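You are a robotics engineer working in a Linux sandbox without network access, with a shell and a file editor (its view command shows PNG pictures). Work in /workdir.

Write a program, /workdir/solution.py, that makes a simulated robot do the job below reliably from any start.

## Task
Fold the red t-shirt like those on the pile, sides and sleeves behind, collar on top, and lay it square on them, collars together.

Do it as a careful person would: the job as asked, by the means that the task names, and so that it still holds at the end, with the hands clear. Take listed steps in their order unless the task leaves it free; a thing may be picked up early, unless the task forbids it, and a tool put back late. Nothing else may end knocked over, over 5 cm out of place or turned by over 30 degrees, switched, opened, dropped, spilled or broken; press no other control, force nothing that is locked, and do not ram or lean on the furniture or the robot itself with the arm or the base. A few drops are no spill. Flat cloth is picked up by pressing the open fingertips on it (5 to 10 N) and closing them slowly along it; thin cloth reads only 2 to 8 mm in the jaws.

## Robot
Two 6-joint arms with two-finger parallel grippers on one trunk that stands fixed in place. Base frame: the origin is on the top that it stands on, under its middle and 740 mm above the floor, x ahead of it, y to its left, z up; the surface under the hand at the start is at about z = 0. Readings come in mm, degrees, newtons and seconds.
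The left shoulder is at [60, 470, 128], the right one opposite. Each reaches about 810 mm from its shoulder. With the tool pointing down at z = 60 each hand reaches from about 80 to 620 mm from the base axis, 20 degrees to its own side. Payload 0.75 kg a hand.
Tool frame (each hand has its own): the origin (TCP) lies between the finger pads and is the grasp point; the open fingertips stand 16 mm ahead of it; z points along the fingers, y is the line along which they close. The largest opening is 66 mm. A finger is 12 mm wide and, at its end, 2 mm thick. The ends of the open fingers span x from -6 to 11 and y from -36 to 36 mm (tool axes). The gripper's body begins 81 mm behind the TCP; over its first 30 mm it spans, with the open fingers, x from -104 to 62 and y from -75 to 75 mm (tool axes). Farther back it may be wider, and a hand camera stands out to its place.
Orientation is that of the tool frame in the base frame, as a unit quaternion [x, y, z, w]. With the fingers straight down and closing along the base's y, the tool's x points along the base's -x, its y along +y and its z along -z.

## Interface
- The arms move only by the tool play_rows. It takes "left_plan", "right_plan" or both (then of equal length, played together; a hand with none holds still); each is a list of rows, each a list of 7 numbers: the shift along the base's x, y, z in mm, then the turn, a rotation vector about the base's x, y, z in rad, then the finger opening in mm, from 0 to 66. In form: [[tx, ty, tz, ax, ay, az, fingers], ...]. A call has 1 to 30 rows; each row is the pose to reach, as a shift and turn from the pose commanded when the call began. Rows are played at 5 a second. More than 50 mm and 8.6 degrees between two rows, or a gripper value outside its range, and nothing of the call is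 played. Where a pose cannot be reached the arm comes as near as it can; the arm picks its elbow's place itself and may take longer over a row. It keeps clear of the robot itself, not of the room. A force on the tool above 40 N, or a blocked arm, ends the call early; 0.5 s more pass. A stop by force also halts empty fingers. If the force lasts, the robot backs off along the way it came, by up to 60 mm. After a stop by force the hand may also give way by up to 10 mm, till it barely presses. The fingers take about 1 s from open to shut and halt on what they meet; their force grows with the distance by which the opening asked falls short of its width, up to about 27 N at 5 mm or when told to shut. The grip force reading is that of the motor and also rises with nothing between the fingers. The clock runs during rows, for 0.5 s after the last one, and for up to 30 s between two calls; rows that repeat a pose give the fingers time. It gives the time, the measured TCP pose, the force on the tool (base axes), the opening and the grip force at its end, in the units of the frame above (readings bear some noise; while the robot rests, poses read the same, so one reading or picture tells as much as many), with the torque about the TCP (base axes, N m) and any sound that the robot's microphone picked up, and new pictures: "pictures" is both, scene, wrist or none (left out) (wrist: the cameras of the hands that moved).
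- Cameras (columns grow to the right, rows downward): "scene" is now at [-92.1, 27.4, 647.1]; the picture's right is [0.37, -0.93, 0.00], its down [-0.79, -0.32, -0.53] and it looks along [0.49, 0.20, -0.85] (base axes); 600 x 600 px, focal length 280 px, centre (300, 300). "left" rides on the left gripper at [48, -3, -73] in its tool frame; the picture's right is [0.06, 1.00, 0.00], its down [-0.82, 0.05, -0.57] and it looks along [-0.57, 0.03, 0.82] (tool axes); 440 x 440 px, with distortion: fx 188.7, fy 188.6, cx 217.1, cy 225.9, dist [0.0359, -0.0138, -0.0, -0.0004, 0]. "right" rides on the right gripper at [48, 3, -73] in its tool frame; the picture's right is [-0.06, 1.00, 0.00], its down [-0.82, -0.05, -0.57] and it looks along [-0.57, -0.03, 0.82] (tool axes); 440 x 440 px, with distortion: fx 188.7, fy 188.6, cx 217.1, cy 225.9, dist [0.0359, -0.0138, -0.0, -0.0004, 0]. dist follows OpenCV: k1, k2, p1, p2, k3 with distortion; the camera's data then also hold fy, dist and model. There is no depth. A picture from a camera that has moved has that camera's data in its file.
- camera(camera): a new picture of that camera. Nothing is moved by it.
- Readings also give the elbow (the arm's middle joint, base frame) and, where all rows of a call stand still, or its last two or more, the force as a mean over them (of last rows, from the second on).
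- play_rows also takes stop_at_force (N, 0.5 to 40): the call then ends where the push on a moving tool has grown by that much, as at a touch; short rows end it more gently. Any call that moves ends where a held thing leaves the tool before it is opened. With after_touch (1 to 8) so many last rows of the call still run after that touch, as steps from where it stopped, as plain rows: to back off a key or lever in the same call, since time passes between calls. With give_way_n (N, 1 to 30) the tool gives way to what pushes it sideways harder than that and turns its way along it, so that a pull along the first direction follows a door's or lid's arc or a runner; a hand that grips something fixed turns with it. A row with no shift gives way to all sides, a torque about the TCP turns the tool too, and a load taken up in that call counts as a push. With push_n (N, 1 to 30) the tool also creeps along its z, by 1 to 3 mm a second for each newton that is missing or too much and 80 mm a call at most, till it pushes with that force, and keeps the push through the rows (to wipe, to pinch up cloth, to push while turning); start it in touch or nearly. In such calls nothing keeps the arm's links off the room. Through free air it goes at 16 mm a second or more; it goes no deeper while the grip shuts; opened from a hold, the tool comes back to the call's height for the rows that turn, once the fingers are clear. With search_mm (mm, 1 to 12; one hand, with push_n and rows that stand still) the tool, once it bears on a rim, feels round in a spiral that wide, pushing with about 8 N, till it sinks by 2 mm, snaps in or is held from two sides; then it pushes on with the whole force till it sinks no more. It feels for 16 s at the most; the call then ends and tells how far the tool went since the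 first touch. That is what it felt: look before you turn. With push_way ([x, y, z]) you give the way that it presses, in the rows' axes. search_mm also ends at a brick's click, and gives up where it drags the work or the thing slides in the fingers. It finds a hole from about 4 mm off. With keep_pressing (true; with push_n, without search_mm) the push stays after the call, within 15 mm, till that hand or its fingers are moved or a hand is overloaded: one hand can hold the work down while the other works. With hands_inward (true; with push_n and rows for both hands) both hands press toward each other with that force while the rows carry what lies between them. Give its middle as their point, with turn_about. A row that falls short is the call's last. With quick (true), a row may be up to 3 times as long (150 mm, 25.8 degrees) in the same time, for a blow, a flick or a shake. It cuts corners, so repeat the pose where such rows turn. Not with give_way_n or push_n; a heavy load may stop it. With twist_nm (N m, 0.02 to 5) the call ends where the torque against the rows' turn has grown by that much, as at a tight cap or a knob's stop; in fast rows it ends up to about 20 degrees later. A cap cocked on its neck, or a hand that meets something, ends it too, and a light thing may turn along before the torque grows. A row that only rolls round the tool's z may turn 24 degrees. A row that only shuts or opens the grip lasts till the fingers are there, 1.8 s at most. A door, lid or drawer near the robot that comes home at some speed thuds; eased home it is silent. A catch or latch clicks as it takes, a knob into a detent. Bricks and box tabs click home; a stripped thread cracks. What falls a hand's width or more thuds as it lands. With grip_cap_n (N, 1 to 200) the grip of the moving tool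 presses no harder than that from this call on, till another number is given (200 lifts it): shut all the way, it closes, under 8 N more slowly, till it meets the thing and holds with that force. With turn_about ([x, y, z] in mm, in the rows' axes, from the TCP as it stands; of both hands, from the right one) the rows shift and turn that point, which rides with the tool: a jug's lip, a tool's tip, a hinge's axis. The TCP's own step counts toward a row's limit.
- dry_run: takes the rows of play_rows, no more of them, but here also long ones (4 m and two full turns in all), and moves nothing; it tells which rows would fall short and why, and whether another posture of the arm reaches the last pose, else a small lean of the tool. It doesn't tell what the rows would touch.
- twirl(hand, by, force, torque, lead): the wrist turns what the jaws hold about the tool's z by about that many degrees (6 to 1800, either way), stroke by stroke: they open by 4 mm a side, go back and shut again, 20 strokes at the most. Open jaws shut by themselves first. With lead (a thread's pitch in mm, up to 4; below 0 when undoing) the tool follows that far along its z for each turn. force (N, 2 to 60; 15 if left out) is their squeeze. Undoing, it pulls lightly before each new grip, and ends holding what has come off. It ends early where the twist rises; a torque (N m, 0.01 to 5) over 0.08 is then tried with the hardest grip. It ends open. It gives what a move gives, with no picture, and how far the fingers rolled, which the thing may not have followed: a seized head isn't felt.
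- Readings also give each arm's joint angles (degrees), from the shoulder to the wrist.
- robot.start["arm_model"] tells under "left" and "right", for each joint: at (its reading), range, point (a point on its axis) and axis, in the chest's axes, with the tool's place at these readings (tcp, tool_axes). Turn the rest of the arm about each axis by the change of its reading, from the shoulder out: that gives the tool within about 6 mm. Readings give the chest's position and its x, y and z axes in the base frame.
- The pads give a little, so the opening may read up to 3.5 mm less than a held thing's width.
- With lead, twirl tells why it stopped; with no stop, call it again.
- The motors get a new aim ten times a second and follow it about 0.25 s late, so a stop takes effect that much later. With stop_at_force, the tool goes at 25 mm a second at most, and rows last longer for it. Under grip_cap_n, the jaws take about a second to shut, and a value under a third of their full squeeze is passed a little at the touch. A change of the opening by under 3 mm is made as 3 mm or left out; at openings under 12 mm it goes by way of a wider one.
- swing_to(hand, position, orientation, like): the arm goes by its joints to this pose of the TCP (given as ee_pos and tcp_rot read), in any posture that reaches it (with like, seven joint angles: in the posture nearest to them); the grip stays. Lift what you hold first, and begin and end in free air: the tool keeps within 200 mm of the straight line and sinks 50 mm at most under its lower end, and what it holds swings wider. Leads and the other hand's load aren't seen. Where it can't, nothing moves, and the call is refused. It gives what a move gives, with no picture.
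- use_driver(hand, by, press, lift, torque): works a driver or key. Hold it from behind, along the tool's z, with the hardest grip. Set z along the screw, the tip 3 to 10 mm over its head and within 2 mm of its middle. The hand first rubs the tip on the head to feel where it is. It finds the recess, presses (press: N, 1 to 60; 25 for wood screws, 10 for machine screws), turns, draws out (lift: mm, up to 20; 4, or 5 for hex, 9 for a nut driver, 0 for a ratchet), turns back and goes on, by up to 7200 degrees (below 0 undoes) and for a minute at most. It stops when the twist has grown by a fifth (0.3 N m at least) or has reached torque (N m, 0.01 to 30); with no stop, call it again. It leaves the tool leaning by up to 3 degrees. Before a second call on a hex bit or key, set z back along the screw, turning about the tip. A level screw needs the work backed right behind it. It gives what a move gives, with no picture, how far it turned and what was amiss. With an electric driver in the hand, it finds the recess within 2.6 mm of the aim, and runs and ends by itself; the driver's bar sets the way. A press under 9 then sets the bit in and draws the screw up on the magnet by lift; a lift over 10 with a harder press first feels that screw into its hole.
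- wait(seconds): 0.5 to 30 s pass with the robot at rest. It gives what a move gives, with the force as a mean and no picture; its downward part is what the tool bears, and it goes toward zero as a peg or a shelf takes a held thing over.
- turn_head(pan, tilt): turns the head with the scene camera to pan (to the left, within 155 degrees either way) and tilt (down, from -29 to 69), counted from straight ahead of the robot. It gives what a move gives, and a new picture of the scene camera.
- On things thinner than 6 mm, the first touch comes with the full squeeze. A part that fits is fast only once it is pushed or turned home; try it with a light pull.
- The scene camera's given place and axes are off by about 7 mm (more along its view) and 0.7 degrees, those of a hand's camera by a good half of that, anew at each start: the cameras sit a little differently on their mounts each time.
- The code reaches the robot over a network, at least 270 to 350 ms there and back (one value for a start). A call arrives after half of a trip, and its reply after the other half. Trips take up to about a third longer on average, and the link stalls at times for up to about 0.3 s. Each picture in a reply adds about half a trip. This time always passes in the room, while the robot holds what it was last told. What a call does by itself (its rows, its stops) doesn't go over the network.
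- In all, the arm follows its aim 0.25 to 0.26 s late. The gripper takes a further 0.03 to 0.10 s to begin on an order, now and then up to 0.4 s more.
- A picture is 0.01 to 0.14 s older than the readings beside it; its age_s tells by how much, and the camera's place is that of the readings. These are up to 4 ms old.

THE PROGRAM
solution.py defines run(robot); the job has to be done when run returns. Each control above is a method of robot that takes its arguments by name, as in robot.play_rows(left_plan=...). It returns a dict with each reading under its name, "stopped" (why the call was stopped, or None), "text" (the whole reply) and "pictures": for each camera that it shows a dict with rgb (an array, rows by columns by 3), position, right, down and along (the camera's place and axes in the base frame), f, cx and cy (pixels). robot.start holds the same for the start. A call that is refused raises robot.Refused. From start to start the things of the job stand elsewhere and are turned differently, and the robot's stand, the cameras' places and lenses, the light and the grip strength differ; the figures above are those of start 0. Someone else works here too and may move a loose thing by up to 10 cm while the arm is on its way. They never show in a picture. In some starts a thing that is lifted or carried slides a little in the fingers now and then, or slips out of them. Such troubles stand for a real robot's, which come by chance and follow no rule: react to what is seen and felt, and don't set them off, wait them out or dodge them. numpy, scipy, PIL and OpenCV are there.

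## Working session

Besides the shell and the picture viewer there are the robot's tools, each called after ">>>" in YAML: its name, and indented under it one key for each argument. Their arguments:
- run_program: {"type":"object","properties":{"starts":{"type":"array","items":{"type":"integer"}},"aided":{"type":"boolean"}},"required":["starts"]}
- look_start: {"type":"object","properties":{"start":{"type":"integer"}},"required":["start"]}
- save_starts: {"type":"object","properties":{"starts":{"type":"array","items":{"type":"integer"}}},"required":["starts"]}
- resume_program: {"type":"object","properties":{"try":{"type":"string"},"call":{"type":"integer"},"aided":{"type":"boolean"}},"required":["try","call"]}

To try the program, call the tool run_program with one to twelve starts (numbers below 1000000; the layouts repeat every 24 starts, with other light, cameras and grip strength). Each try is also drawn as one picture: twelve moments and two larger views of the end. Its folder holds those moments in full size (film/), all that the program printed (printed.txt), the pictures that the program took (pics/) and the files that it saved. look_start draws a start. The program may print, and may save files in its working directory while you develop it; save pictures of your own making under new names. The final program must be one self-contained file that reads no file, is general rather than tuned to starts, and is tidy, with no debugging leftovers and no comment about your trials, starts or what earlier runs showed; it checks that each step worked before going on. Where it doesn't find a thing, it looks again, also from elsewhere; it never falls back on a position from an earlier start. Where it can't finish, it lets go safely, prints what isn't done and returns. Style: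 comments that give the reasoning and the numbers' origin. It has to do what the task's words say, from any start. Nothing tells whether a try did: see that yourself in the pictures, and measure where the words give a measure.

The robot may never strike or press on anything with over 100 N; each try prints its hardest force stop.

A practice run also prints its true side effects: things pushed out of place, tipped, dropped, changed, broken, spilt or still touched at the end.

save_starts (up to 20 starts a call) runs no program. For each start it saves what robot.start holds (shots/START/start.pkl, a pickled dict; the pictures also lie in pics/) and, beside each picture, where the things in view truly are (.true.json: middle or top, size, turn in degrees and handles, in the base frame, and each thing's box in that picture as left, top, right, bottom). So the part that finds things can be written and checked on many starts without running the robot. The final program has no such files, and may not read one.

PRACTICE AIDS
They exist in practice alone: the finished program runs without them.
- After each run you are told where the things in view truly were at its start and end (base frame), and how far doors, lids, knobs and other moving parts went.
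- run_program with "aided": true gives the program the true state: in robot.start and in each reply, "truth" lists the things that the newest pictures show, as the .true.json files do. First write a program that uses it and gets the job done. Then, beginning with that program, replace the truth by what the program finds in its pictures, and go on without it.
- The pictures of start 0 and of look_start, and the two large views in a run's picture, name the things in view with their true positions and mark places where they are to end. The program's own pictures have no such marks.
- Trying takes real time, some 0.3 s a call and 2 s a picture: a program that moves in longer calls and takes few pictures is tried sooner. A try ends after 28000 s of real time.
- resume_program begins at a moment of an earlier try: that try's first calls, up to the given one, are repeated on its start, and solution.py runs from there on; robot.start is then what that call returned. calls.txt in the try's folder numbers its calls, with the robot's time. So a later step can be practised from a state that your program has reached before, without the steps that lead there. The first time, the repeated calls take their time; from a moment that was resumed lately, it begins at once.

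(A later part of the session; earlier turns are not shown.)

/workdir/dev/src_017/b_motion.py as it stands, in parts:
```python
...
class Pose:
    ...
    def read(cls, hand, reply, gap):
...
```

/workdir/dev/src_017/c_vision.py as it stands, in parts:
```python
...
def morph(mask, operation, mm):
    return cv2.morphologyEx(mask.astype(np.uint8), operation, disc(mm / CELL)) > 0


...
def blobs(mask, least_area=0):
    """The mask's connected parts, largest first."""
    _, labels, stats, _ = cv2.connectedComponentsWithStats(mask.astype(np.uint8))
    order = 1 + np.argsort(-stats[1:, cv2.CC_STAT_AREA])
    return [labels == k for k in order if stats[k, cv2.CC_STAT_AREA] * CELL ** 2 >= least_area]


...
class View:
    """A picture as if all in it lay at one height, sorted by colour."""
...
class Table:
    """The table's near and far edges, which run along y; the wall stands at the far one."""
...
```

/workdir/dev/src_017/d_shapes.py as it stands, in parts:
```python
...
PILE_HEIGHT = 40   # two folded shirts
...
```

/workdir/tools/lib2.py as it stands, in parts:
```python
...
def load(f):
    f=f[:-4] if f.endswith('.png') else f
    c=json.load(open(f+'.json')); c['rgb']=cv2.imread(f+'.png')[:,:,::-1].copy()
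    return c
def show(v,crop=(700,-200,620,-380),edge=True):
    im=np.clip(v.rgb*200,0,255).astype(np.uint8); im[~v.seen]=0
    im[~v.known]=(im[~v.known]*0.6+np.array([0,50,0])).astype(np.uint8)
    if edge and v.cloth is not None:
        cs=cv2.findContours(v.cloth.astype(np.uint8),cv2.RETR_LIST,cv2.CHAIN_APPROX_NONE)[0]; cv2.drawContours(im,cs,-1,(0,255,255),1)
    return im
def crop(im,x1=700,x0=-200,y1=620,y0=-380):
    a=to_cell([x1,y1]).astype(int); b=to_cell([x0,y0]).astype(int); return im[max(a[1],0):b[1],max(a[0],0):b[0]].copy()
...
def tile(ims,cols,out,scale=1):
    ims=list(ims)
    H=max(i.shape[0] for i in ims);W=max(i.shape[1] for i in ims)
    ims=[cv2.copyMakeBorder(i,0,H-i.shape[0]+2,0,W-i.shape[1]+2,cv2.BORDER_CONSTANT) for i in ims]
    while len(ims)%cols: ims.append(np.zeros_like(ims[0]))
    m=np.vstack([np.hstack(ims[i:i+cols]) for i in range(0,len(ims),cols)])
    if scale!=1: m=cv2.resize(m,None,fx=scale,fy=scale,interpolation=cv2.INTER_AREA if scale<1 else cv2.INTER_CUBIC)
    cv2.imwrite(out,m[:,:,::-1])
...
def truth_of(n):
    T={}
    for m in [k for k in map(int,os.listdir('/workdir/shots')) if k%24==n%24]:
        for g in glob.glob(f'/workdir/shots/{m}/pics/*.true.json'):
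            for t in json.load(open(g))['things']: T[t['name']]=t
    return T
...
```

```bash
cd /workdir; cat src/f_spread.py
```

```text
# ---------------------------------------------------------------- spreading the shirt

def best_corners(view):
    """The likeliest true corners of the shirt. A cuff shows as a straight 100 mm between two
    corners; its upper one is the sharper and has the longer edge beside it."""
    found = corners(view)
    ranked = []
    for before, corner, after in zip(found[-1:] + found[:-1], found, found[1:] + found[:1]):
        score = min(corner.bend, 90) + 0.3 * min(*corner.sides, 60)
        for mate, side in ((before, 0), (after, 1)):
            span = dist(corner.point, mate.point)
            if 84 < span < 112 and corner.sides[side] > 0.85 * span and min(corner.bend, mate.bend) > 50:
                score += 60 + 0.2 * min(corner.sides[1 - side], 50)
        ranked.append((score, corner))
    return [corner for _, corner in sorted(ranked, key=lambda pair: -pair[0])]


def find_top(view, sides):
    """The best fit of the collar and one shoulder with its sleeve: its error, side and frame."""
    fits = []
    for side in sides:
        matcher = Matcher(view.cloth, view.known, (SHIRT_TOP * [1, side])[::side])
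        frame = matcher.search()
        if frame:
            fits.append((matcher.cost(frame), side, frame))
    error, side, frame = min(fits, key=lambda fit: fit[0], default=(Matcher.FAR, 0, None))
    if frame: log('top', frame.origin.round(), round(frame.angle), side, round(error, 1)); snap('top', view, frame.place(SHIRT_TOP * [1, side]))
    return error, side, frame


def find_hem(view):
    """The frame of the hem if it lies open on the near side, else None."""
    matcher = Matcher(view.cloth, view.known, SHIRT_HEM)
    frame = matcher.search(max_angle=35)
    if frame: log('hem', frame.origin.round(), round(frame.angle), round(matcher.cost(frame), 1)); snap('hem', view, frame.place(SHIRT_HEM))
    # A wavy hem fits within 4.3 mm; other edges do that only when they lie at a slant.
    return frame if frame and abs(frame.angle) < 35 and matcher.cost(frame) + abs(frame.angle) / 25 < 4.5 else None


def shows_print(view, frame):
    """Whether half of the sun on the chest (3000 mm^2 and more) shows where it belongs."""
    return (view.yellow & (norms(GRID - frame.place(PRINT)) < 60)).sum() * CELL ** 2 > 1500


def sleeve_tip(frame, side):
    return Corner(frame.place(SLEEVE_TIP * [1, side]), np.array([0.23, -0.97 * side]) @ frame.axes)


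def far_tips(view, held):
    """How far the shirt trails from where it is held, and the corners at that end, best first.
    Of a cuff's two corners, the sleeve's tip tends to lie farther from the robot."""
    edge = outline(view.cloth)
    if not len(edge):
        raise Setback('the shirt is out of sight')
    end = edge[np.argmax(norms(edge - held))]
    curled = Corner(end, unit(held - end))   # a tip that has curled up shows no corner
    tips = [c for c in corners(view) if dist(c.point, held) > dist(end, held) - 80] + [curled]
    tips.sort(key=lambda c: 25 * (c is curled) - dist(c.point, held) - 0.25 * c.point[0])
    log('tips', round(dist(end, held)), [round(dist(c.point, held)) for c in tips]); snap('trail', view, dots=[tips[0].point])
    return dist(end, held), tips


def beside_left_foot(x):
    """How far left the left hand can work at this x: 195 mm from its arm's foot."""
    return SHOULDER[LEFT][1] - math.sqrt(max(0, 195 ** 2 - (x - SHOULDER[LEFT][0]) ** 2))


# The first side is held at the ends of its crease, a little outside it, as the fold rolls in.
HEM_HOLD, SHOULDER_HOLD = np.array([LENGTH - 18, -HEM_CREASE - 2]), np.array([50, -SHOULDER_CREASE - 2])
SURE_FIT = 2.9     # mean error of an outline; crumpled cloth fits no better than 3.2 mm
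SLEEVE_SPAN = 435  # the holds on the sleeves' tips are 458 mm apart, less what the pinches gather
FULL_TRAIL = 380   # sleeve to sleeve is 494 mm, of which 400 and more show behind the hand


class Spreader(Worker):
    def __init__(self, robot):
        super().__init__(robot)
        self.failed_starts = 0
        self.crease_error = {LEFT: 0, RIGHT: 0}   # how far inside its aim each hand's end of the crease came out

    def take_first(self, view, hand, found, tries=2, floor=0):
        """Pinches the first of these corners that the hand can reach, and gives that corner."""
        for corner in found:
            grips = {hand: Grip.on(corner, hand, floor)}
            if self.choose_poses(grips):
                self.pinch(view, grips, tries)
                return corner
        raise Setback('no corner of the shirt is within reach')

    def take_any_corner(self):
        """Gives the left hand a corner. The shirt will come out chest down if that is the sleeve
        that a wearer's right arm goes through; tells whether it is known to be the other one."""
        def with_corners(camera):
            view = View(camera, table=self.table)
            return view if corners(view) else None
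        view, floor = self.look_for('the red shirt', with_corners), 0
        if self.from_pile(GRID[view.cloth].mean(0)) < 0:
            view, floor = View(view.camera, PILE_HEIGHT + 15, self.table), PILE_HEIGHT
        found, wrong_sleeve = best_corners(view), None
        error, side, top = find_top(view, (1, -1))
        if error < SURE_FIT:
            found.insert(0, sleeve_tip(top, side))
            wrong_sleeve = found[0] if (side == 1) == shows_print(view, top) else None
        # After a pinch that failed, the next corner gets its turn.
        first = self.failed_starts % max(1, len(found))
        self.failed_starts += 1
        snap('corner', view, dots=[found[first].point], box=(620, -150, 540, -380))
        taken = self.take_first(view, LEFT, found[first:] + found[:first], 1, floor)
        self.failed_starts = 0
        return taken is wrong_sleeve

    def trail(self):
        """Hangs the shirt from the left hand, so that it untangles, and trails it out over the table."""
        pile = self.pile.place(FOLDED).max(0)
        x, y = max(310, min(self.table.far - 200, pile[0] + 60)), max(-20, pile[1] + 30)
        yaw = wrap(self.twist[LEFT] + 90, 180) - 55
        for tries_left in (1, 0):
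            # Near its foot the arm reads its own speeding up as a force, so the swing starts gently.
            done = self.arms.move(Leg({LEFT: to(by=[0, 0, max(0, 135 - self.place_of(LEFT)[2])])}, 250),
                                  Leg({LEFT: to([260, 220, 440], yaw + 30)}, 280, ease=True, swing=True),
                                  Leg({LEFT: to([x, y, 560], yaw)}, 300), Leg(rows=2),
                                  Leg({LEFT: to([x, y + 25, 460])}, 200),
                                  Leg({LEFT: to([(2 * x + 275) / 3, y + 170, 420], yaw + 20)}, 300),
                                  Leg({LEFT: to([(x + 550) / 3, 380, 250])}, 300),
                                  Leg({LEFT: to([275, 480, 130])}, 250), pictures='scene')
            state(self, 'trailed', LEFT)
            self.check_hold(LEFT)
            if done:
                break
            if not tries_left:
                raise Setback('the hand was held up')
        self.twist[LEFT] = -90

    def take_two_tips(self, change_over):
        """Whatever the shirt hangs by, a sleeve or a corner of the hem hangs lowest. The left hand
        changes over to that till the shirt trails at full length; then the right takes the tip."""
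        for tries_left in (3, 2, 1, 0):
            self.trail()
            view, held = self.look(), self.place_of(LEFT)[:2]
            length, tips = far_tips(view, held)
            if not tries_left or not change_over and length > FULL_TRAIL:
                return self.take_first(view, RIGHT, tips)
            self.let_go(LEFT)
            self.stand_back()
            view = self.look()
            self.take_first(view, LEFT, far_tips(view, held)[1])
            change_over = False

    def hang(self, middle, span, heading=90, height=400):
        """Lifts the line between the hands and brings it there."""
        here, first = self.line()
        slack = min(span, self.span()) - 10
        self.carry(Leg(self.both(here, first, slack, [max(self.place_of(h)[2] + 40, 150) for h in HANDS]), 200),
                   Leg(self.both((2 * here + middle) / 3, (2 * first + heading) / 3, slack, 330), 280, taut=True),
                   Leg(self.both(middle, heading, span, height), 220, taut=True), Leg(rows=2))

    def lay_away(self, span):
        """Lays the hanging shirt down away from the robot, so that its lowest part lies near."""
        y = np.clip(self.pile.place(FOLDED)[:, 1].max() + 215, 135, 200)
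        near = 190 + max(0, y - 160)
        far = min(near + 275, self.table.far - 65)
        self.hang(np.array([near, y]), span)
        self.carry(Leg(self.both([near, y], 90, span, 345), 150), Leg(self.both([far - 25, y], 90, span, 120), 250),
                   Leg(self.both([far, y], 90, span, 80), 150), pictures='scene')
        state(self, 'away %.0f' % span, LEFT, RIGHT)

    def lay_toward(self, span):
        """Lays it down toward the robot. The right hand stays well above the pile."""
        far = min(self.table.far - 60, 530)
        near = np.clip(self.table.far - 390, 130, 210)
        y = beside_left_foot(near) - span / 2
        self.hang(np.array([far - 30, y]), span)
        self.carry(Leg(self.both([far, y], 90, span, 350), 150), Leg(self.both([near + 30, y], 90, span, [80, 115]), 250),
                   Leg(self.both([near, y], 90, span, [40, 85]), 150), pictures='scene')
        state(self, 'toward %.0f' % span, LEFT, RIGHT)

    def free_sleeve(self, view):
        """The tip of a sleeve that has hung down between the hands, or None, and whether that is
        sure. It lies nearest the robot. A cuff is 100 mm wide; the hem's corners have longer sides."""
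        error, side, top = find_top(view, (1, -1))
        if error < SURE_FIT:
            return sleeve_tip(top, side), True
        free = [c for c in corners(view) if min(dist(c.point, self.place_of(h)) for h in HANDS) > 120]
        lowest = min(free, key=lambda c: c.point[0], default=None)
        log('cuff', lowest and (lowest.point.round(), lowest.sides))
        return lowest if lowest and min(lowest.sides) < 118 else None, False

    def open_hem(self):
        """Lays the shirt out till it has hung by both sleeves; then its hem lies open. Else the
        nearer hand changes over to the free sleeve. Gives no hem if the shirt is tangled."""
        span = self.span() + 35
        for tries_left in (3, 2, 1, 0):
            self.lay_away(min(span, SLEEVE_SPAN))
            view = self.look()
            hem = find_hem(view)
            if hem:
                return view, hem
            tip, sure = self.free_sleeve(view)
            if not (tip and tries_left):
                break
            hand = min(HANDS, key=lambda h: dist(self.place_of(h), tip.point))
            if not self.pinch_poses(hand, Grip.on(tip, hand)):
                break
            self.let_go(hand)
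            self.take_first(view, hand, [tip])
            span = SLEEVE_SPAN if sure else self.span() + 45
        return view, None

    def open_top(self):
        """Held by a sleeve and the hem's other end, the shirt lays its free shoulder out flat.
        A twisted sleeve keeps the collar folded, so the left wrist tries other turns."""
        twist = self.twist[LEFT]
        for span, turn in ((SLEEVE_SPAN - 10, 0), (SLEEVE_SPAN, 120), (SLEEVE_SPAN, -120)):
            self.twist[LEFT] = twist + turn
            self.lay_toward(span)
            view = self.look()
            error, _, top = find_top(view, [1])
            if error < SURE_FIT or error < 4.5 and shows_print(view, top):
                return view, top
        raise Setback('the collar did not come to lie open')

    def take_crease(self, view, hand, spot, axis, skew=0):
        """Moves the hand's hold to an end of the crease; axis runs from hem to collar."""
        self.let_go(hand)
        inward = axis + 180 * (hand == LEFT)
        spot = spot - self.crease_error[hand] * way(axis + 90)
        self.pinch(view, {hand: Grip(spot, axis + 90 + skew, axis, inward, width=65, both_plies=True)})

    def spread(self):
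        """From any heap to a hold by both ends of one side's crease, pinched from the chest's side."""
        change_over, tangles = self.take_any_corner(), 0
        for _ in range(5):
            self.take_two_tips(change_over)
            view, hem = self.open_hem()
            # A tangle falls out when the shirt hangs from one hand; if not, then from another corner.
            tangles += not hem
            change_over = not hem and tangles % 2 == 0
            if not hem:
                log('TANGLED')
                self.let_go(RIGHT)
                self.park(RIGHT)
                continue
            self.take_crease(view, RIGHT, hem.place([LENGTH - HEM_HOLD[0], HEM_HOLD[1]]), hem.angle)
            view, top = self.open_top()
            if shows_print(view, top):
                # The jaws follow the shoulder's slope, so that both tips are well on the cloth.
                return self.take_crease(view, LEFT, top.place(SHOULDER_HOLD * MIRROR), top.angle + 180, skew=-12)
            # With the other sleeve in the left hand it will come out the other way up.
            log('WRONG WAY UP')
            self.let_go(LEFT, RIGHT)
            self.stand_back()
            self.take_first(self.look(), LEFT, [sleeve_tip(top, 1)])
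        raise Setback('the shirt did not open')
```

```bash
cd /workdir; cat src/g_fold.py src/y_debug.py src/z_exp.py
```

```text
# ---------------------------------------------------------------- folding

MARKS = np.array([70, 150, 230, 310, 390])   # where the width is measured, down from the neck
CREASES = np.interp(MARKS, [28, LENGTH], [SHOULDER_CREASE, HEM_CREASE])
BITE = 30   # how much of the hem, or of the half fold, is taken in the jaws


class Folder(Spreader):
    def __init__(self, robot):
        super().__init__(robot)
        self.landing_error = np.zeros(3)   # down, across and turn, in the pile's frame

    def see(self, shape, guess, height, max_error, what):
        """Finds a shape at or near its expected frame; someone may have moved the shirt."""
        view = self.look(height)
        if not view.cloth.any():
            raise Setback('the shirt is out of sight')
        view.cloth = blobs(view.cloth)[0]
        matcher = Matcher(view.cloth, view.known, shape)
        moved = GRID[view.cloth].mean(0) - GRID[paint(guess.place(shape))].mean(0)
        guesses = [guess] + [Frame(guess.origin + moved, guess.angle + turn) for turn in (-12, 0, 12)]
        frame = min((matcher.polish(matcher.polish(f)) for f in guesses), key=matcher.cost)
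        log('see', what, frame.origin.round(), round(frame.angle), 'from', guess.origin.round(), round(guess.angle), round(matcher.cost(frame), 1), extent(view.cloth, frame, 1, MARKS).T.tolist(), extent(view.cloth, frame, 0, [-60, 0, 60]).T.tolist())
        snap(what.replace(' ', '_'), view, frame.place(shape), box=(600, -60, 540, -200))
        state(self, 'seen')
        if matcher.cost(frame) > max_error:
            raise Setback(what + ' did not come out right')
        return view, frame

    def best_place(self, shape, hold, angles, wish, usable=lambda frame: True):
        """The frame in which a shape keeps clear of pile, pole, wall and the left arm's foot,
        with room for the left hand at its hold; wish gives the further cost of places."""
        from_pile = -depth_inside(paint(self.pile.place(FOLDED)))
        shape = resample(shape, 30)
        holds = square_grid(240, 8) + [200, 260]
        short = lambda need, have: np.maximum(0, need - have.reshape(len(holds), -1).min(1))
        best = []
        for angle in angles:
            turned = Frame([0, 0], angle)
            place = lambda p: holds[:, None] + turned.place(np.reshape(p, (-1, 2)) - hold)
            points = place(shape)
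            cost = (4 * short(45, sample(from_pile, points)) + 3 * short(80, norms(points))
                    + 3 * short(130, norms(points - SHOULDER[LEFT][:2])) + 4 * short(200, norms(holds - SHOULDER[LEFT][:2]))
                    + 2 * short(55, self.table.far - points[..., 0]) + 0.15 * short(110, self.table.far - points[..., 0])
                    + 4 * short(30, points[..., 0] - self.table.near) + wish(place, angle))
            best.append((cost.min(), Frame(holds[np.argmin(cost)] - turned.place(hold), angle)))
        frames = [frame for _, frame in sorted(best, key=lambda pair: pair[0])]
        return next(filter(usable, frames), frames[0])

    def lay_first_side(self):
        """Held by the ends of its crease, the first side hangs folded; drawn down toward the
        robot, the shirt comes to lie on its chest with that side on top."""
        span = dist(HEM_HOLD, SHOULDER_HOLD) + 18   # the soft arms need so much more to draw it taut
        frame = self.best_place(ONE_SIDE_IN, SHOULDER_HOLD, range(-112, -79, 4), lambda place, angle: (
            0.15 * norms(place([220, 0])[:, 0] - [280, 180]) + 0.3 * abs(angle + 92)))
        holds, outward = frame.place([SHOULDER_HOLD, HEM_HOLD]), frame.axes[1]
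        # How high each hand is when the sleeve, or the hem's corner, meets the table.
        landing = np.array([SLEEVE_TIP[1] - SHOULDER_HOLD[1] - 22, HEM_CORNER[1] - HEM_HOLD[1]])

        def line(z):
            # The hands go back faster than they sink, which draws the cloth flat; a near wall cuts that short.
            ends = holds + (15 + V('draw', 1.12) * (min(z, landing[0]) - 12)) * outward
            ends[:, 0] = np.minimum(ends[:, 0], self.table.far - 42 - 0.5 * np.maximum(0, landing - z))
            return ends.mean(0), azimuth(ends[0] - ends[1])
        leg = lambda z, tilt, speed: Leg(self.both(*line(z), span, z, tilt), speed, taut=True)
        middle, heading = line(landing[0])
        self.hang(middle - 20 * outward, span, heading, landing[0] + 75)
        state(self, 'hung %.0f' % self.span(), LEFT, RIGHT)
        self.carry(leg(landing[0] + 45, 0, 80), leg(landing[0], 0, 120), leg(landing[1], 8, 200), leg(150, 18, 220), leg(70, 30, 220))
        self.carry(leg(22, 30, 120), leg(12, 30, 60))
        state(self, 'laid %.0f' % self.span(), LEFT, RIGHT)
        self.let_go(LEFT, RIGHT)
        return frame

    @staticmethod
    def first_side_error(view, frame):
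        return extent(view.cloth, frame, 1, MARKS)[:, 0] + CREASES

    def see_first_side(self, guess):
        view, frame = self.see(OPEN_SIDE, guess, 3, 5.8, 'the first side')
        # The lower half ends up underneath, where its width matters less.
        too_narrow = self.first_side_error(view, frame)
        if not (np.abs(too_narrow[:2]).max() < 21 and np.abs(too_narrow).max() < 30):
            # A tilted hand gathers more cloth on one side, and will do so again.
            for hand, error in zip(HANDS, np.nan_to_num(too_narrow[[0, -1]])):
                self.crease_error[hand] = np.clip(self.crease_error[hand] + error / 2, -10, 10)
            raise Setback('the first side is folded askew')
        return view, frame

    def fold_second_side(self, view, frame):
        """Turns the far side over by its sleeve and its hem."""
        holds = {RIGHT: [419, 139], LEFT: [118, 226]}
        self.pinch(view, {h: Grip(frame.place(p), frame.angle + 90, 90, frame.angle - 90, slack=50) for h, p in holds.items()})
        outward = frame.axes[1]
        # The pinches draw the shirt 13 mm their way, and the sleeve's bend rolls in further.
        # A first side that is too wide is made up for in part, so that the collar stays near the middle.
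        too_wide = max(0, -self.first_side_error(view, frame)[:2].mean())
        creases = {LEFT: SHOULDER_CREASE + V('sleeve_more', 22) - 0.7 * too_wide, RIGHT: HEM_CREASE + V('hem_more', 2)}
        legs = []
        for part in (0.15, 0.35, 0.5, 0.65, 0.85, 1):
            goals = {}
            for hand, (down, out) in holds.items():
                pose = self.arms.pose(hand)
                gathered = 6 + 14 * abs(way(pose.yaw + 90) @ outward)
                arm = out - creases[hand] - gathered
                across = creases[hand] + arm * math.cos(math.pi * part) + gathered * (1 - part) ** 2
                z = 0.8 * arm * math.sin(math.pi * part) + (18 if hand == RIGHT else 28) * min(1, 2 * part)
                goals[hand] = to(self.aim(hand, frame.place([down, across]), z), lean=(1 - part) * pose.lean + part * 35 * outward)
            legs.append(Leg(goals, 160))
        self.carry(*legs[:-1])
        self.carry(legs[-1])
        state(self, 'flap', LEFT, RIGHT)
        self.let_go(LEFT, RIGHT)
        return Frame(frame.origin + 13 * outward, frame.angle)

    def see_strip(self, guess):
        view, frame = self.see(STRIP, guess, 8, 5.5, 'the second side')
        too_wide = np.diff(extent(view.cloth, frame, 1, MARKS))[:, 0] - 2 * CREASES
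        if not (too_wide[:3].max() < 26 and too_wide.max() < 36 and too_wide[:3].min() > -22):
            raise Setback('the sides are not folded to the width of the pile')
        return view, frame

    def end_grips(self, frame, down, sides, inset, **how):
        """Grips near both corners of the far end, with the inner fingertips at `down`."""
        return {hand: Grip(frame.place([down + how['gap'] / 2, side - SIDE[hand] * inset]), frame.angle, frame.angle + 90,
                           frame.angle + 180 + 45 * SIDE[hand], slack=12, width=55, **how)
                for hand, side in zip(HANDS, sides[::-1])}

    def hem_grips(self, frame, down, sides):
        # On a slanting strip the fold ends near the pole. There the right wrist cannot make
        # room, so the left hand must have its wide side away from it.
        heading = frame.angle + 90
        return self.end_grips(frame, down, sides, 17, gap=40, thick=12, heading=heading, facing=heading if heading < 72 else None)

    def hem_in_reach(self, frame, spare):
        return all(self.choose_poses(self.hem_grips(Frame(frame.origin + off, frame.angle), LENGTH - BITE, [-HEM_CREASE, HEM_CREASE]))
                   for off in ([spare, 0], [0, spare], [0, -spare]))

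    def turn_strip(self, view, frame):
        """Both hands reach both ends of the strip only if it points ahead. Two fingertips press
        on it and slide it round, the hem away from the robot, drawing it a little taut."""
        spots = {LEFT: np.array(V('spot', [95, 15])), RIGHT: np.array([350, -35])}
        reach = lambda place, points: norms(place(points) - SHOULDER[RIGHT][:2]).max(1)
        goal = self.best_place(STRIP, [44, 57], range(-36, 1, 4), lambda place, angle: (
            0.5 * np.maximum(600, reach(place, [[44, -57], [427, -57]])) + 0.3 * abs(angle)
            + 2 * np.maximum(0, place([[427, -57], [427, 57]])[..., 0].max(1) - self.table.far + 104)
            + 0.3 * np.maximum(0, 70 - place([0, 0])[:, 0, 0])), lambda frame: self.hem_in_reach(frame, 10))
        frames = [frame]
        for part in (1 / 3, 2 / 3):
            middle = (1 - part) * frame.place([220, 0]) + part * goal.place([220, 0])
            frames.append(self.best_place(STRIP, spots[LEFT], [frame.angle + part * (goal.angle - frame.angle)],
                                          lambda place, angle: 0.5 * norms(place([220, 0])[:, 0] - middle)))
        # The chest lags behind the layers on it. A swing too far and back evens that out.
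        pivot = goal.place(spots[RIGHT])
        for swing in V('swing', (3, -2.5)):
            turned = Frame(pivot, goal.angle + swing)
            frames.append(Frame(turned.place(-spots[RIGHT]), turned.angle))
        goals = lambda k, z: {h: to(self.aim(h, frames[k].place(spots[h] - [SIDE[h] * 2.5 * min(k, 3), 0]), z[h]),
                                    frames[k].angle + 90 * (h == RIGHT), gap=0) for h in HANDS}
        self.approach({h: self.arms.goal_pose(self.arms.pose(h), g) for h, g in goals(0, {LEFT: 50, RIGHT: 40}).items()})
        press = dict(push_n=5, push_way=[0, 0, -1])
        for hand in HANDS:
            self.arms.move(Leg({hand: goals(0, {LEFT: 28, RIGHT: 20})[hand]}, 50), Leg(rows=7), **press)
        z = {h: self.place_of(h)[2] for h in HANDS}
        self.arms.move(*(Leg(goals(k, z), 110, rows=3, taut=True) for k in range(1, len(frames))), **press)
        state(self, 'slid', LEFT, RIGHT)
        self.arms.move(Leg({h: to(by=[0, 0, 60]) for h in HANDS}, 150))
        return goal

    def far_end(self, view, frame):
        """How far down the inner fingertips go to pinch the far end, and where its sides are."""
        sides = extent(view.cloth, frame, 1, [extent(view.cloth, frame, 0, [0])[0, 1] - 45])[0]
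        return extent(view.cloth, frame, 0, sides + [21, -21])[:, 1].mean() - BITE, sides

    def fold_in_half(self, view, frame):
        """Lays the hem on the shoulders, which makes the shirt as long as those on the pile."""
        heading = frame.angle + 90
        down, sides = self.far_end(view, frame)
        self.pinch(view, self.hem_grips(frame, down, sides))
        span, across, last = self.span() + 4, sides.mean(), V('hem_at', 44) + BITE

        def leg(part, z, tilt, speed=180):
            return Leg(self.both(frame.place([down + part * (last - down), across * (1 - part)]), heading, span, z, tilt), speed)
        self.carry(leg(0.04, 50, 0, 120), leg(0.2, 125, 4), leg(0.45, 165, 14), leg(0.7, 145, 24), leg(0.88, 90, 30))
        self.carry(leg(0.97, 48, 33, 120), leg(1, 26, 33, 60))
        state(self, 'halved', LEFT, RIGHT)
        log('leans', [(round(self.arms.pose(h).yaw), self.arms.pose(h).lean.round().tolist()) for h in HANDS], round(hands_gap({h: self.arms.pose(h) for h in HANDS})))
        self.let_go(LEFT, RIGHT)
        return Frame(frame.place([10, 0]), frame.angle)

    def see_package(self, guess):
        return self.see(FOLDED, guess, 15, 7, 'the half fold')

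    def target(self):
        """Where to lay the shirt: on the pile, less what an earlier laying has missed it by."""
        middle = np.array([FOLDED_LENGTH / 2, 0])
        turned = Frame(self.pile.place(middle - self.landing_error[:2]), self.pile.angle - self.landing_error[2])
        return Frame(turned.place(-middle), turned.angle)

    def put_on_pile(self, view, frame):
        """Lifted by its fold and laid down toward the robot, the shirt turns over."""
        final = lambda: wrap(self.target().angle + 180) + 90
        ends = extent(view.cloth, frame, 0, [-53, 53]).mean(0)
        middle = extent(view.cloth, frame, 1, [60, 110, 160]).mean()
        down, sides = self.far_end(view, frame)
        self.pinch(view, self.end_grips(frame, down, sides, 21, gap=44, thick=24, heading=final()))
        span, across, hang = self.span() + 4, sides.mean(), down - ends[0]
        # The collar lands a little too far and is drawn flat, till the middles match.
        last = down - ends.mean() + FOLDED_LENGTH / 2 + V('further', 10)
        first = last - hang - V('drag', 6)
        here = lambda back, z: self.both(frame.place([down - back, across]), frame.angle + 90, span, z)
        over = lambda part, z, tilt=0: self.both(self.target().place([first + part * (last - first), middle - across]), final(),
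                                                 span, PILE_HEIGHT + z, tilt)
        self.carry(Leg(here(15, 70), 120), Leg(here(90, hang + 20), 160), Leg(here(90, hang + 105), 160),
                   Leg(over(0, hang + 65), 150, taut=True, ease=True), Leg(over(0, hang + 35), 60), pictures='scene')
        state(self, 'lifted', LEFT, RIGHT)
        snap_raw('lifted', self.picture())
        pile = self.pile_now(3.5)
        log('pile now', self.pile.local(pile.origin).round(), round(wrap(pile.angle - self.pile.angle)))
        if dist(pile.origin, self.pile.origin) > 20:   # someone has moved it meanwhile
            self.arms.room.pile = pile
            self.carry(Leg(over(0, hang + 35), 80, taut=True, ease=True))
        self.carry(Leg(over(0, hang + 5), 60), Leg(over(0.3, 0.82 * hang, 10), 110),
                   Leg(over(0.62, 0.56 * hang, 25), 130), Leg(over(0.85, 0.34 * hang, 35), 130))
        self.carry(Leg(over(0.96, 38, 35), 100), Leg(over(1, V('final_z', 18), 35), 60), pictures='scene')
        state(self, 'placed %.0f %.0f' % (hang, last), LEFT, RIGHT)
        snap('held', self.look(PILE_HEIGHT + 21), self.pile.place(FOLDED), around=self.pile.place([108, 0]))
        log('leans', [self.arms.pose(h).lean.round() for h in HANDS], round(hands_gap({h: self.arms.pose(h) for h in HANDS})))
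        self.let_go(LEFT, RIGHT)

    def check_on_pile(self):
        """Measures the shirt against the pile as it was seen before, with the task's tolerances."""
        state(self, 'end'); log_truth(self)
        view, frame = self.see(FOLDED, self.pile, PILE_HEIGHT + 21, 9, 'the shirt on the pile')
        sides = extent(view.cloth, frame, 1, np.arange(45, 195, 8))
        ends = extent(view.cloth, frame, 0, np.arange(-64, 65, 8))
        # The collar dips between the neck's corners; these mark the top edge.
        box = np.array([[np.percentile(ends[:, 0], 15), np.median(ends[:, 1])], np.median(sides, axis=0)])
        wanted = np.array([[0, FOLDED_LENGTH], [-FOLDED_WIDTH / 2, FOLDED_WIDTH / 2]])
        box_corners = lambda spans: np.array(list(itertools.product(*spans)))
        off = self.pile.local(frame.place(box_corners(box))) - box_corners(wanted)
        points = frame.local(outline(view.cloth))
        proud = np.r_[box[:, 0] - points.min(0), points.max(0) - box[:, 1]]
        log('final size', np.diff(box - wanted).ravel().round(), 'turn', round(wrap(frame.angle - self.pile.angle)), 'off', off.round().T.tolist(), 'proud', proud.round())
        snap('final', view, self.pile.place(FOLDED), around=self.pile.place([108, 0]))
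        snap_wrist(self)
        if not (np.abs(off).max() < 25 and np.abs(np.diff(box - wanted)).max() < 25):
            # Part of a miss is chance; the part that the arms' own errors make will come again.
            self.landing_error += 0.6 * np.clip([*off.mean(0), wrap(frame.angle - self.pile.angle)], [-20, -20, -8], [20, 20, 8])
            raise Setback('the shirt does not lie square on the pile')
        # The pile may have been moved meanwhile. Its side alone shows as a band of up to 15 mm.
        if (morph(view.blue, cv2.MORPH_OPEN, 15 + 25) & morph(view.cloth, cv2.MORPH_DILATE, 30)).any():
            raise Setback('the shirt does not cover the pile')
        if proud.max() > 15:
            raise Setback('something sticks out of the folded shirt')
        if not shows_print(view, frame):
            raise Setback('the chest is not on top')
        # The sun lies straight below the collar.
        aside = frame.local(GRID[view.yellow & view.cloth].mean(0))[1] - box[1].mean()
        log('sun aside', round(aside))
        if abs(aside) > 25:
            raise Setback('the collar is not in the middle')

    def step(self, see, act, frame):
        """Looks whether the last step worked, and does the next; again if it spoilt nothing."""
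        for tries_left in (2, 1, 0):
            view, frame = see(frame)
            try:
                frame = act(view, frame)
                self.stand_back()
                return frame
            except Setback as why:
                log('SETBACK in step', why)
                if not tries_left:
                    raise
                self.put_down()

    def fold(self):
        self.spread()
        frame = self.lay_first_side()
        self.stand_back()
        frame = self.step(self.see_first_side, self.fold_second_side, frame)
        for _ in range(2):
            frame = self.step(self.see_strip, self.turn_strip, frame)
            if self.hem_in_reach(self.see_strip(frame)[1], 0):
                break
        frame = self.step(self.see_strip, self.fold_in_half, frame)
        self.step(self.see_package, self.put_on_pile, frame)
        self.check_on_pile()


import json, time
LOG, T0, JOB, KEY, VARIANT, SNAPS = [], time.time(), None, 0, {}, [0]
def log(*a):
    line = ' '.join(str(x) for x in a)
    if JOB: line = '%5.1f #%d ' % (JOB.arms.reply['time_s'], JOB.calls) + line
    LOG.append(line)
    if JOB:
        with open('log.txt', 'a') as f: f.write(line + '\n')
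def V(name, default):
    return VARIANT.get(name, default)
def state(job, tag, *hands):
    r = job.arms.reply
    t = [t for t in r.get('truth') or [] if t['name'].startswith('red')]
    log(tag, 'real %.0f' % (time.time() - T0), *['%s %s F%s w%s/%s' % (h[0], job.place_of(h).round(), np.round(r[h + '_force']), r[h + '_grip_width'], r[h + '_finger_force']) for h in hands],
        *([np.array(t[0]['own_corners']).astype(int).tolist(), t[0]['neck'], t[0]['top_z']] if t and tag.split()[0] not in ('pinched',) else []))
    t = [t for t in r.get('truth') or [] if t['name'].startswith('folded blue')]
    if t:
        now = np.r_[t[0]['centre'][:2], t[0]['yaw']]
        if PILES and np.abs(now - PILES[-1]).max() > 1.5: log('PILE MOVED', now - PILES[-1], 'at', tag)
        PILES.append(now)
PILES = []
def log_truth(job):
    for t in job.arms.reply.get('truth') or []:
        if t['name'].startswith(('red', 'folded')): log('TRUTH', json.dumps(t))
def _save(tag, im):
    SNAPS[0] += 1
    if JOB: cv2.imwrite('snap_%03d_%s.jpg' % (SNAPS[0], tag), np.ascontiguousarray(im[:, :, ::-1]), [cv2.IMWRITE_JPEG_QUALITY, 92])
def _draw(view, poly=None, dots=()):
    im = np.clip(view.rgb ** 0.8 * 200, 0, 255).astype(np.uint8); im[~view.seen] = 0
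    if poly is not None:
        for p in resample(poly, 10): cv2.circle(im, tuple(int(v) for v in to_cell(p).round()), 0, (0, 255, 0), 1)
    for p in dots: cv2.circle(im, tuple(int(v) for v in to_cell(p).round()), 2, (0, 255, 255), -1)
    return im
def _crop(im, x1, x0, y1, y0):
    a, b = to_cell([x1, y1]).astype(int), to_cell([x0, y0]).astype(int)
    return im[max(a[1], 0):b[1], max(a[0], 0):b[0]]
def snap(tag, view, poly=None, dots=(), box=(620, 20, 540, -200), around=None):
    if around is not None: box = (around[0] + 160, around[0] - 160, around[1] + 160, around[1] - 160)
    _save(tag, _crop(_draw(view, poly, dots), *box))
def snap_wrist(job):
    _save('wrist', job.robot.camera(camera='right')['pictures']['right']['rgb'])
def snap_raw(tag, camera):
    _save('raw' + tag, camera['rgb'][90:480, 110:520])
def snap_pinch(view, close, grip, pose, shift):
    ends = lambda c: [c + s * grip.gap / 2 * way(pose.yaw + 90) for s in (-1, 1)]
    cut = lambda im, c: cv2.getRectSubPix(im, (110, 110), tuple(float(v) for v in to_cell(c)))
    c = grip.spot + (0 if shift is None else shift)
    _save('pinch' + pose.hand[0], np.vstack([cut(_draw(view, dots=ends(grip.spot)), grip.spot), cut(_draw(close, dots=ends(c)), c)]))
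class Counted:
    def __init__(s, robot, job): s.robot, s.job, s.start, s.Refused = robot, job, robot.start, robot.Refused
    def __getattr__(s, name):
        def call(**kw):
            if s.job.arms.reply['time_s'] > globals().get('HARD_STOP', 1e9): raise TimeoutError
            r = getattr(s.robot, name)(**kw); s.job.calls += 1
            with open('texts.txt', 'a') as f: f.write('--- %d %s\n%s\n' % (s.job.calls, name, '\n'.join(l for l in r['text'].split('\n') if not l.startswith(('left_', 'right_', 'chest', 'head', 'time_s')))[:600]))
            return r
        return call
def setup(job):
    global JOB, KEY
    JOB = job; job.calls = 0
    job.robot = job.arms.robot = Counted(job.robot, job)
    t = [t for t in job.robot.start.get('truth') or [] if t['name'].startswith('red')]
    if t:
        n = min(range(24), key=lambda n: dist(HEAPS[n], t[0]['centre']))
        KEY = ORDER.index(n) if n in ORDER else n
        log('layout', n, 'key', KEY)
ORDER = [1, 3, 6, 8, 11, 12, 13, 14, 16, 17, 19, 21]
HEAPS = [[222, 184], [90, 149], [51, 211], [169, 197], [93, 211], [141, 243], [129, 221], [105, 160], [74, 167], [22, 209], [144, 50], [174, 90], [120, 107], [56, 166], [110, 143], [112, 170], [15, 179], [243, 183], [92, 149], [81, 205], [12, 156], [101, 155], [152, 136], [85, 159]]


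MAX_ATTEMPTS, HARD_STOP = 5, 235


def run(robot):
    job = Folder(robot)
    setup(job)
    job.survey()
    try:
        for attempt in range(MAX_ATTEMPTS):
            key = KEY + attempt
            VARIANT.update(swing=[(3, -2.5), (5, -3.5)][key % 2])
            VARIANT.update(globals().get('FORCE', {}))
            log('ATTEMPT', attempt, VARIANT)
            try:
                job.fold()
                log('DONE'); print('done', job.arms.reply['time_s'], attempt, end='; ')
                return
            except Setback as why:
                log('SETBACK', why)
                print(why, round(job.arms.reply['time_s']), end='; ')
                if 'FINAL' in VARIANT or any('final size' in l for l in LOG): return
                job.put_down()
    except TimeoutError:
        print('time')
```

```bash
cd /workdir; ls runs/017_start49 runs/017_start49/pics; cat runs/017_start49/printed.txt | tail -20; cat runs/017_start49/log.txt; cat tools/lib2.py; cat tools/story.sh tools/build.sh
```

```text
runs/017_start49:
calls.txt
film
film.png
log.txt
pics
printed.txt
solution.py
texts.txt

runs/017_start49/pics:
000_left.json
000_left.png
000_right.json
000_right.png
000_scene.json
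000_scene.png
001_scene.json
001_scene.png
002_scene.json
002_scene.png
003_scene.json
003_scene.png
004_scene.json
004_scene.png
005_scene.json
005_scene.png
006_scene.json
006_scene.png
007_scene.json
007_scene.png
Traceback (most recent call last):
  File "solution.py", line 1480, in run
    job.survey()
    ~~~~~~~~~~^^
  File "solution.py", line 683, in survey
    self.arms.room.pile = self.look_for('the pile', lambda camera: find_pile(camera, self.table, 5))
                          ~~~~~~~~~~~~~^^^^^^^^^^^^^^^^^^^^^^^^^^^^^^^^^^^^^^^^^^^^^^^^^^^^^^^^^^^^^
  File "solution.py", line 675, in look_for
    raise Setback(what + ' is nowhere to be seen')
<run_path>.Setback: the pile is nowhere to be seen
  0.0 #0 layout 1 key 0
import json,glob,sys,os,pickle
def log(*a): print(*a)
for _f in sorted(glob.glob('/workdir/src/[a-y]_*.py')): exec(compile(open(_f).read(),_f,'exec'))
def load(f):
    f=f[:-4] if f.endswith('.png') else f
    c=json.load(open(f+'.json')); c['rgb']=cv2.imread(f+'.png')[:,:,::-1].copy()
    return c
def show(v,crop=(700,-200,620,-380),edge=True):
    im=np.clip(v.rgb*200,0,255).astype(np.uint8); im[~v.seen]=0
    im[~v.known]=(im[~v.known]*0.6+np.array([0,50,0])).astype(np.uint8)
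    if edge and v.cloth is not None:
        cs=cv2.findContours(v.cloth.astype(np.uint8),cv2.RETR_LIST,cv2.CHAIN_APPROX_NONE)[0]; cv2.drawContours(im,cs,-1,(0,255,255),1)
    return im
def crop(im,x1=700,x0=-200,y1=620,y0=-380):
    a=to_cell([x1,y1]).astype(int); b=to_cell([x0,y0]).astype(int); return im[max(a[1],0):b[1],max(a[0],0):b[0]].copy()
def dot(im,p,col=(255,255,0),r=3): cv2.circle(im,tuple(to_cell(p).round().astype(int)),r,col,-1)
def line(im,P,col=(0,255,0),closed=False): cv2.polylines(im,[np.round(16*to_cell(np.array(P,float))).astype(np.int32)],closed,col,1,cv2.LINE_AA,4)
def tile(ims,cols,out,scale=1):
    ims=list(ims)
    H=max(i.shape[0] for i in ims);W=max(i.shape[1] for i in ims)
    ims=[cv2.copyMakeBorder(i,0,H-i.shape[0]+2,0,W-i.shape[1]+2,cv2.BORDER_CONSTANT) for i in ims]
    while len(ims)%cols: ims.append(np.zeros_like(ims[0]))
    m=np.vstack([np.hstack(ims[i:i+cols]) for i in range(0,len(ims),cols)])
    if scale!=1: m=cv2.resize(m,None,fx=scale,fy=scale,interpolation=cv2.INTER_AREA if scale<1 else cv2.INTER_CUBIC)
    cv2.imwrite(out,m[:,:,::-1])
def label(im,t,s=0.55):
    im=np.ascontiguousarray(im); cv2.putText(im,str(t),(4,16),0,s,(0,0,0),3); cv2.putText(im,str(t),(4,16),0,s,(255,255,0),1); return im
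def truth_of(n):
    T={}
    for m in [k for k in map(int,os.listdir('/workdir/shots')) if k%24==n%24]:
        for g in glob.glob(f'/workdir/shots/{m}/pics/*.true.json'):
            for t in json.load(open(g))['things']: T[t['name']]=t
    return T
def runs(k): return sorted(glob.glob(f'/workdir/runs/{k:03d}_*'),key=lambda d:int(d.split('start')[1]))
def num(d): return int(d.split('start')[1])

class DV:
    def __init__(s,o):
        u=lambda a:np.unpackbits(a)[:GRID_X.size].reshape(GRID_X.shape)>0
        s.cloth,s.known,s.yellow=u(o['cloth']),u(o['known']),u(o['yellow']); s.jpg=o['jpg']
    def im(s): return cv2.imdecode(s.jpg,1)
def dataset(): return [o for f in sorted(glob.glob('/workdir/dev/ds_*.pkl')) for o in pickle.load(open(f,'rb'))]
def held_by(o,h):
    d=np.linalg.norm(o['own']-o['hands'][h],axis=1); k=int(np.argmin(d))
    return 'abBA'[k] if d[k]<60 else 'n' if np.linalg.norm(o['neck']-o['hands'][h])<95 else '?'
def state_of(o): return ''.join(held_by(o,h) for h in sorted(o['hands']))
#!/bin/bash
for d in $(ls -d /workdir/runs/$1_start* | sort -t t -k4 -n); do echo "== ${d##*start}: $(grep -E 'ATTEMPT|tips|SETBACK| hem | top |WRONG|TANGLED|cuff|final size|stopped|no poses|REFUSED' $d/log.txt | sed -E 's/^ *([0-9]+)[0-9.]* #[0-9]+ ATTEMPT ([0-9]).*/\n  @\1 A\2/; s/^ *[0-9.]+ #[0-9]+ //; s/\[[^]]*\. [^]]*\] -?[0-9]+ //; s/final size.*/FINAL/; s/(tips [0-9]+).*/\1/; s/cuff \(array\([^)]*\), /cuff /; s/(stopped).*(left the tool|limit at [0-9]+ N).*/STOP \2/' | tr '\n' ';' | sed 's/;;/\n/g' | cut -c1-700)"; done
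#!/bin/bash
cd /workdir; cat src/[a-y]_*.py src/${1:-z_exp.py} > solution.py; python3 -m py_compile solution.py && echo built
```

```bash
cd /workdir; cat > /tmp/p49.py <<'E'
exec(open('/workdir/tools/lib2.py').read())
c=load('runs/017_start49/pics/001_scene'); T=Table(View(c)); print(T.near,T.far)
c=load('runs/017_start49/pics/002_scene')
v=View(c,PILE_HEIGHT,T)
im=show(v); im2=im.copy(); im2[v.blue]=(0,255,0)
for blob in blobs(morph(v.blue & T.mask, cv2.MORPH_CLOSE, 8), 5000):
    print(blob.sum()*4, np.percentile(v.rgb[blob],[10,50,90],axis=0).round(2))
raw=cv2.resize(c['rgb'],(600,600))
tile([raw,crop(im),crop(im2)],3,'out/a.png')
print(truth_of(49))
E
python3 /tmp/p49.py
```

```text
-218.0 624.0
45056 [[0.18 0.3  0.57]
 [0.36 0.53 0.89]
 [0.55 0.8  1.  ]]
{'red t-shirt': {'name': 'red t-shirt', 'centre': [90.0, 149.0, 32.0], 'corners': [[196.0, 182.0, 7.0], [70.0, 265.0, 15.0], [-3.0, 150.0, 31.0], [131.0, 46.0, 4.0]], 'top_z': 103.0, 'own_corners': [[44.0, 151.0, 2.0], [90.0, 135.0, 1.0], [141.0, 72.0, 1.0], [78.0, 257.0, 4.0]], 'lies_open': 0.21, 'neck': [140.0, 176.0, 2.0], 'box': [-13, -6, 52, 34]}, 'softener bottle': {'name': 'softener bottle', 'centre': [550.0, -560.0, 125.0], 'size': [80.0, 76.0, 250.0], 'yaw': -98.0, 'tilt': 0, 'foot_top_z': [0.0, 250.0]}, 'laundry soap': {'name': 'laundry soap', 'centre': [560.0, -450.0, 18.0], 'size': [84.0, 56.0, 36.0], 'yaw': -78.0, 'tilt': 0, 'foot_top_z': [0.0, 36.0]}, 'plastic bowl': {'name': 'plastic bowl', 'centre': [490.0, 600.0, 48.0], 'size': [220.0, 220.0, 96.0], 'yaw': -90.0, 'tilt': 0, 'foot_top_z': [0.0, 96.0], 'box': [255, 184, 382, 283]}, 'folded blue t-shirt': {'name': 'folded blue t-shirt', 'centre': [118.0, -197.0, 31.0], 'size': [189.0, 229.0, 21.0], 'yaw': -79.0, 'tilt': 0, 'foot_top_z': [21.0, 42.0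]}, 'folded green t-shirt': {'name': 'folded green t-shirt', 'centre': [120.0, -199.0, 10.0], 'size': [189.0, 229.0, 21.0], 'yaw': -82.0, 'tilt': 0, 'foot_top_z': [-2.0, 22.0]}}
```

View /workdir/out/a.png

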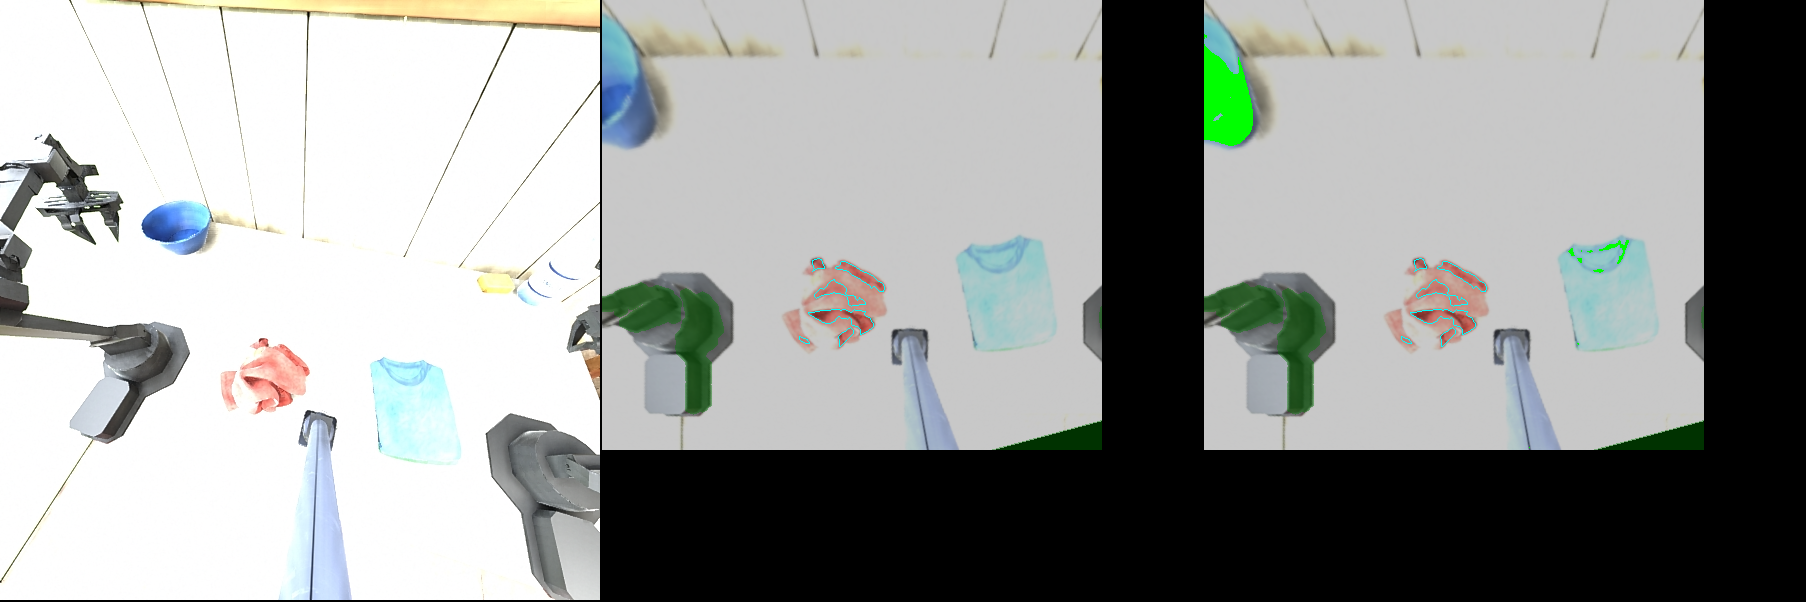

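```bash
cd /workdir; cat > /tmp/p49.py <<'E'
exec(open('/workdir/tools/lib2.py').read())
ims=[load('runs/017_start49/pics/000_'+n)['rgb'] for n in ('scene','left','right')]
tile(ims,3,'out/a.png')
print(json.load(open('runs/017_start49/pics/000_scene.json')))
E
python3 /tmp/p49.py
```

```text
{'position': [-114.8, 49.5, 641.0], 'right': [0.738, -0.6748, 0.0], 'down': [-0.6007, -0.6569, -0.4558], 'along': [0.3076, 0.3364, -0.8901], 'f': 255.7, 'cx': 300.0, 'cy': 300.0, 'age_s': 0.031}
```

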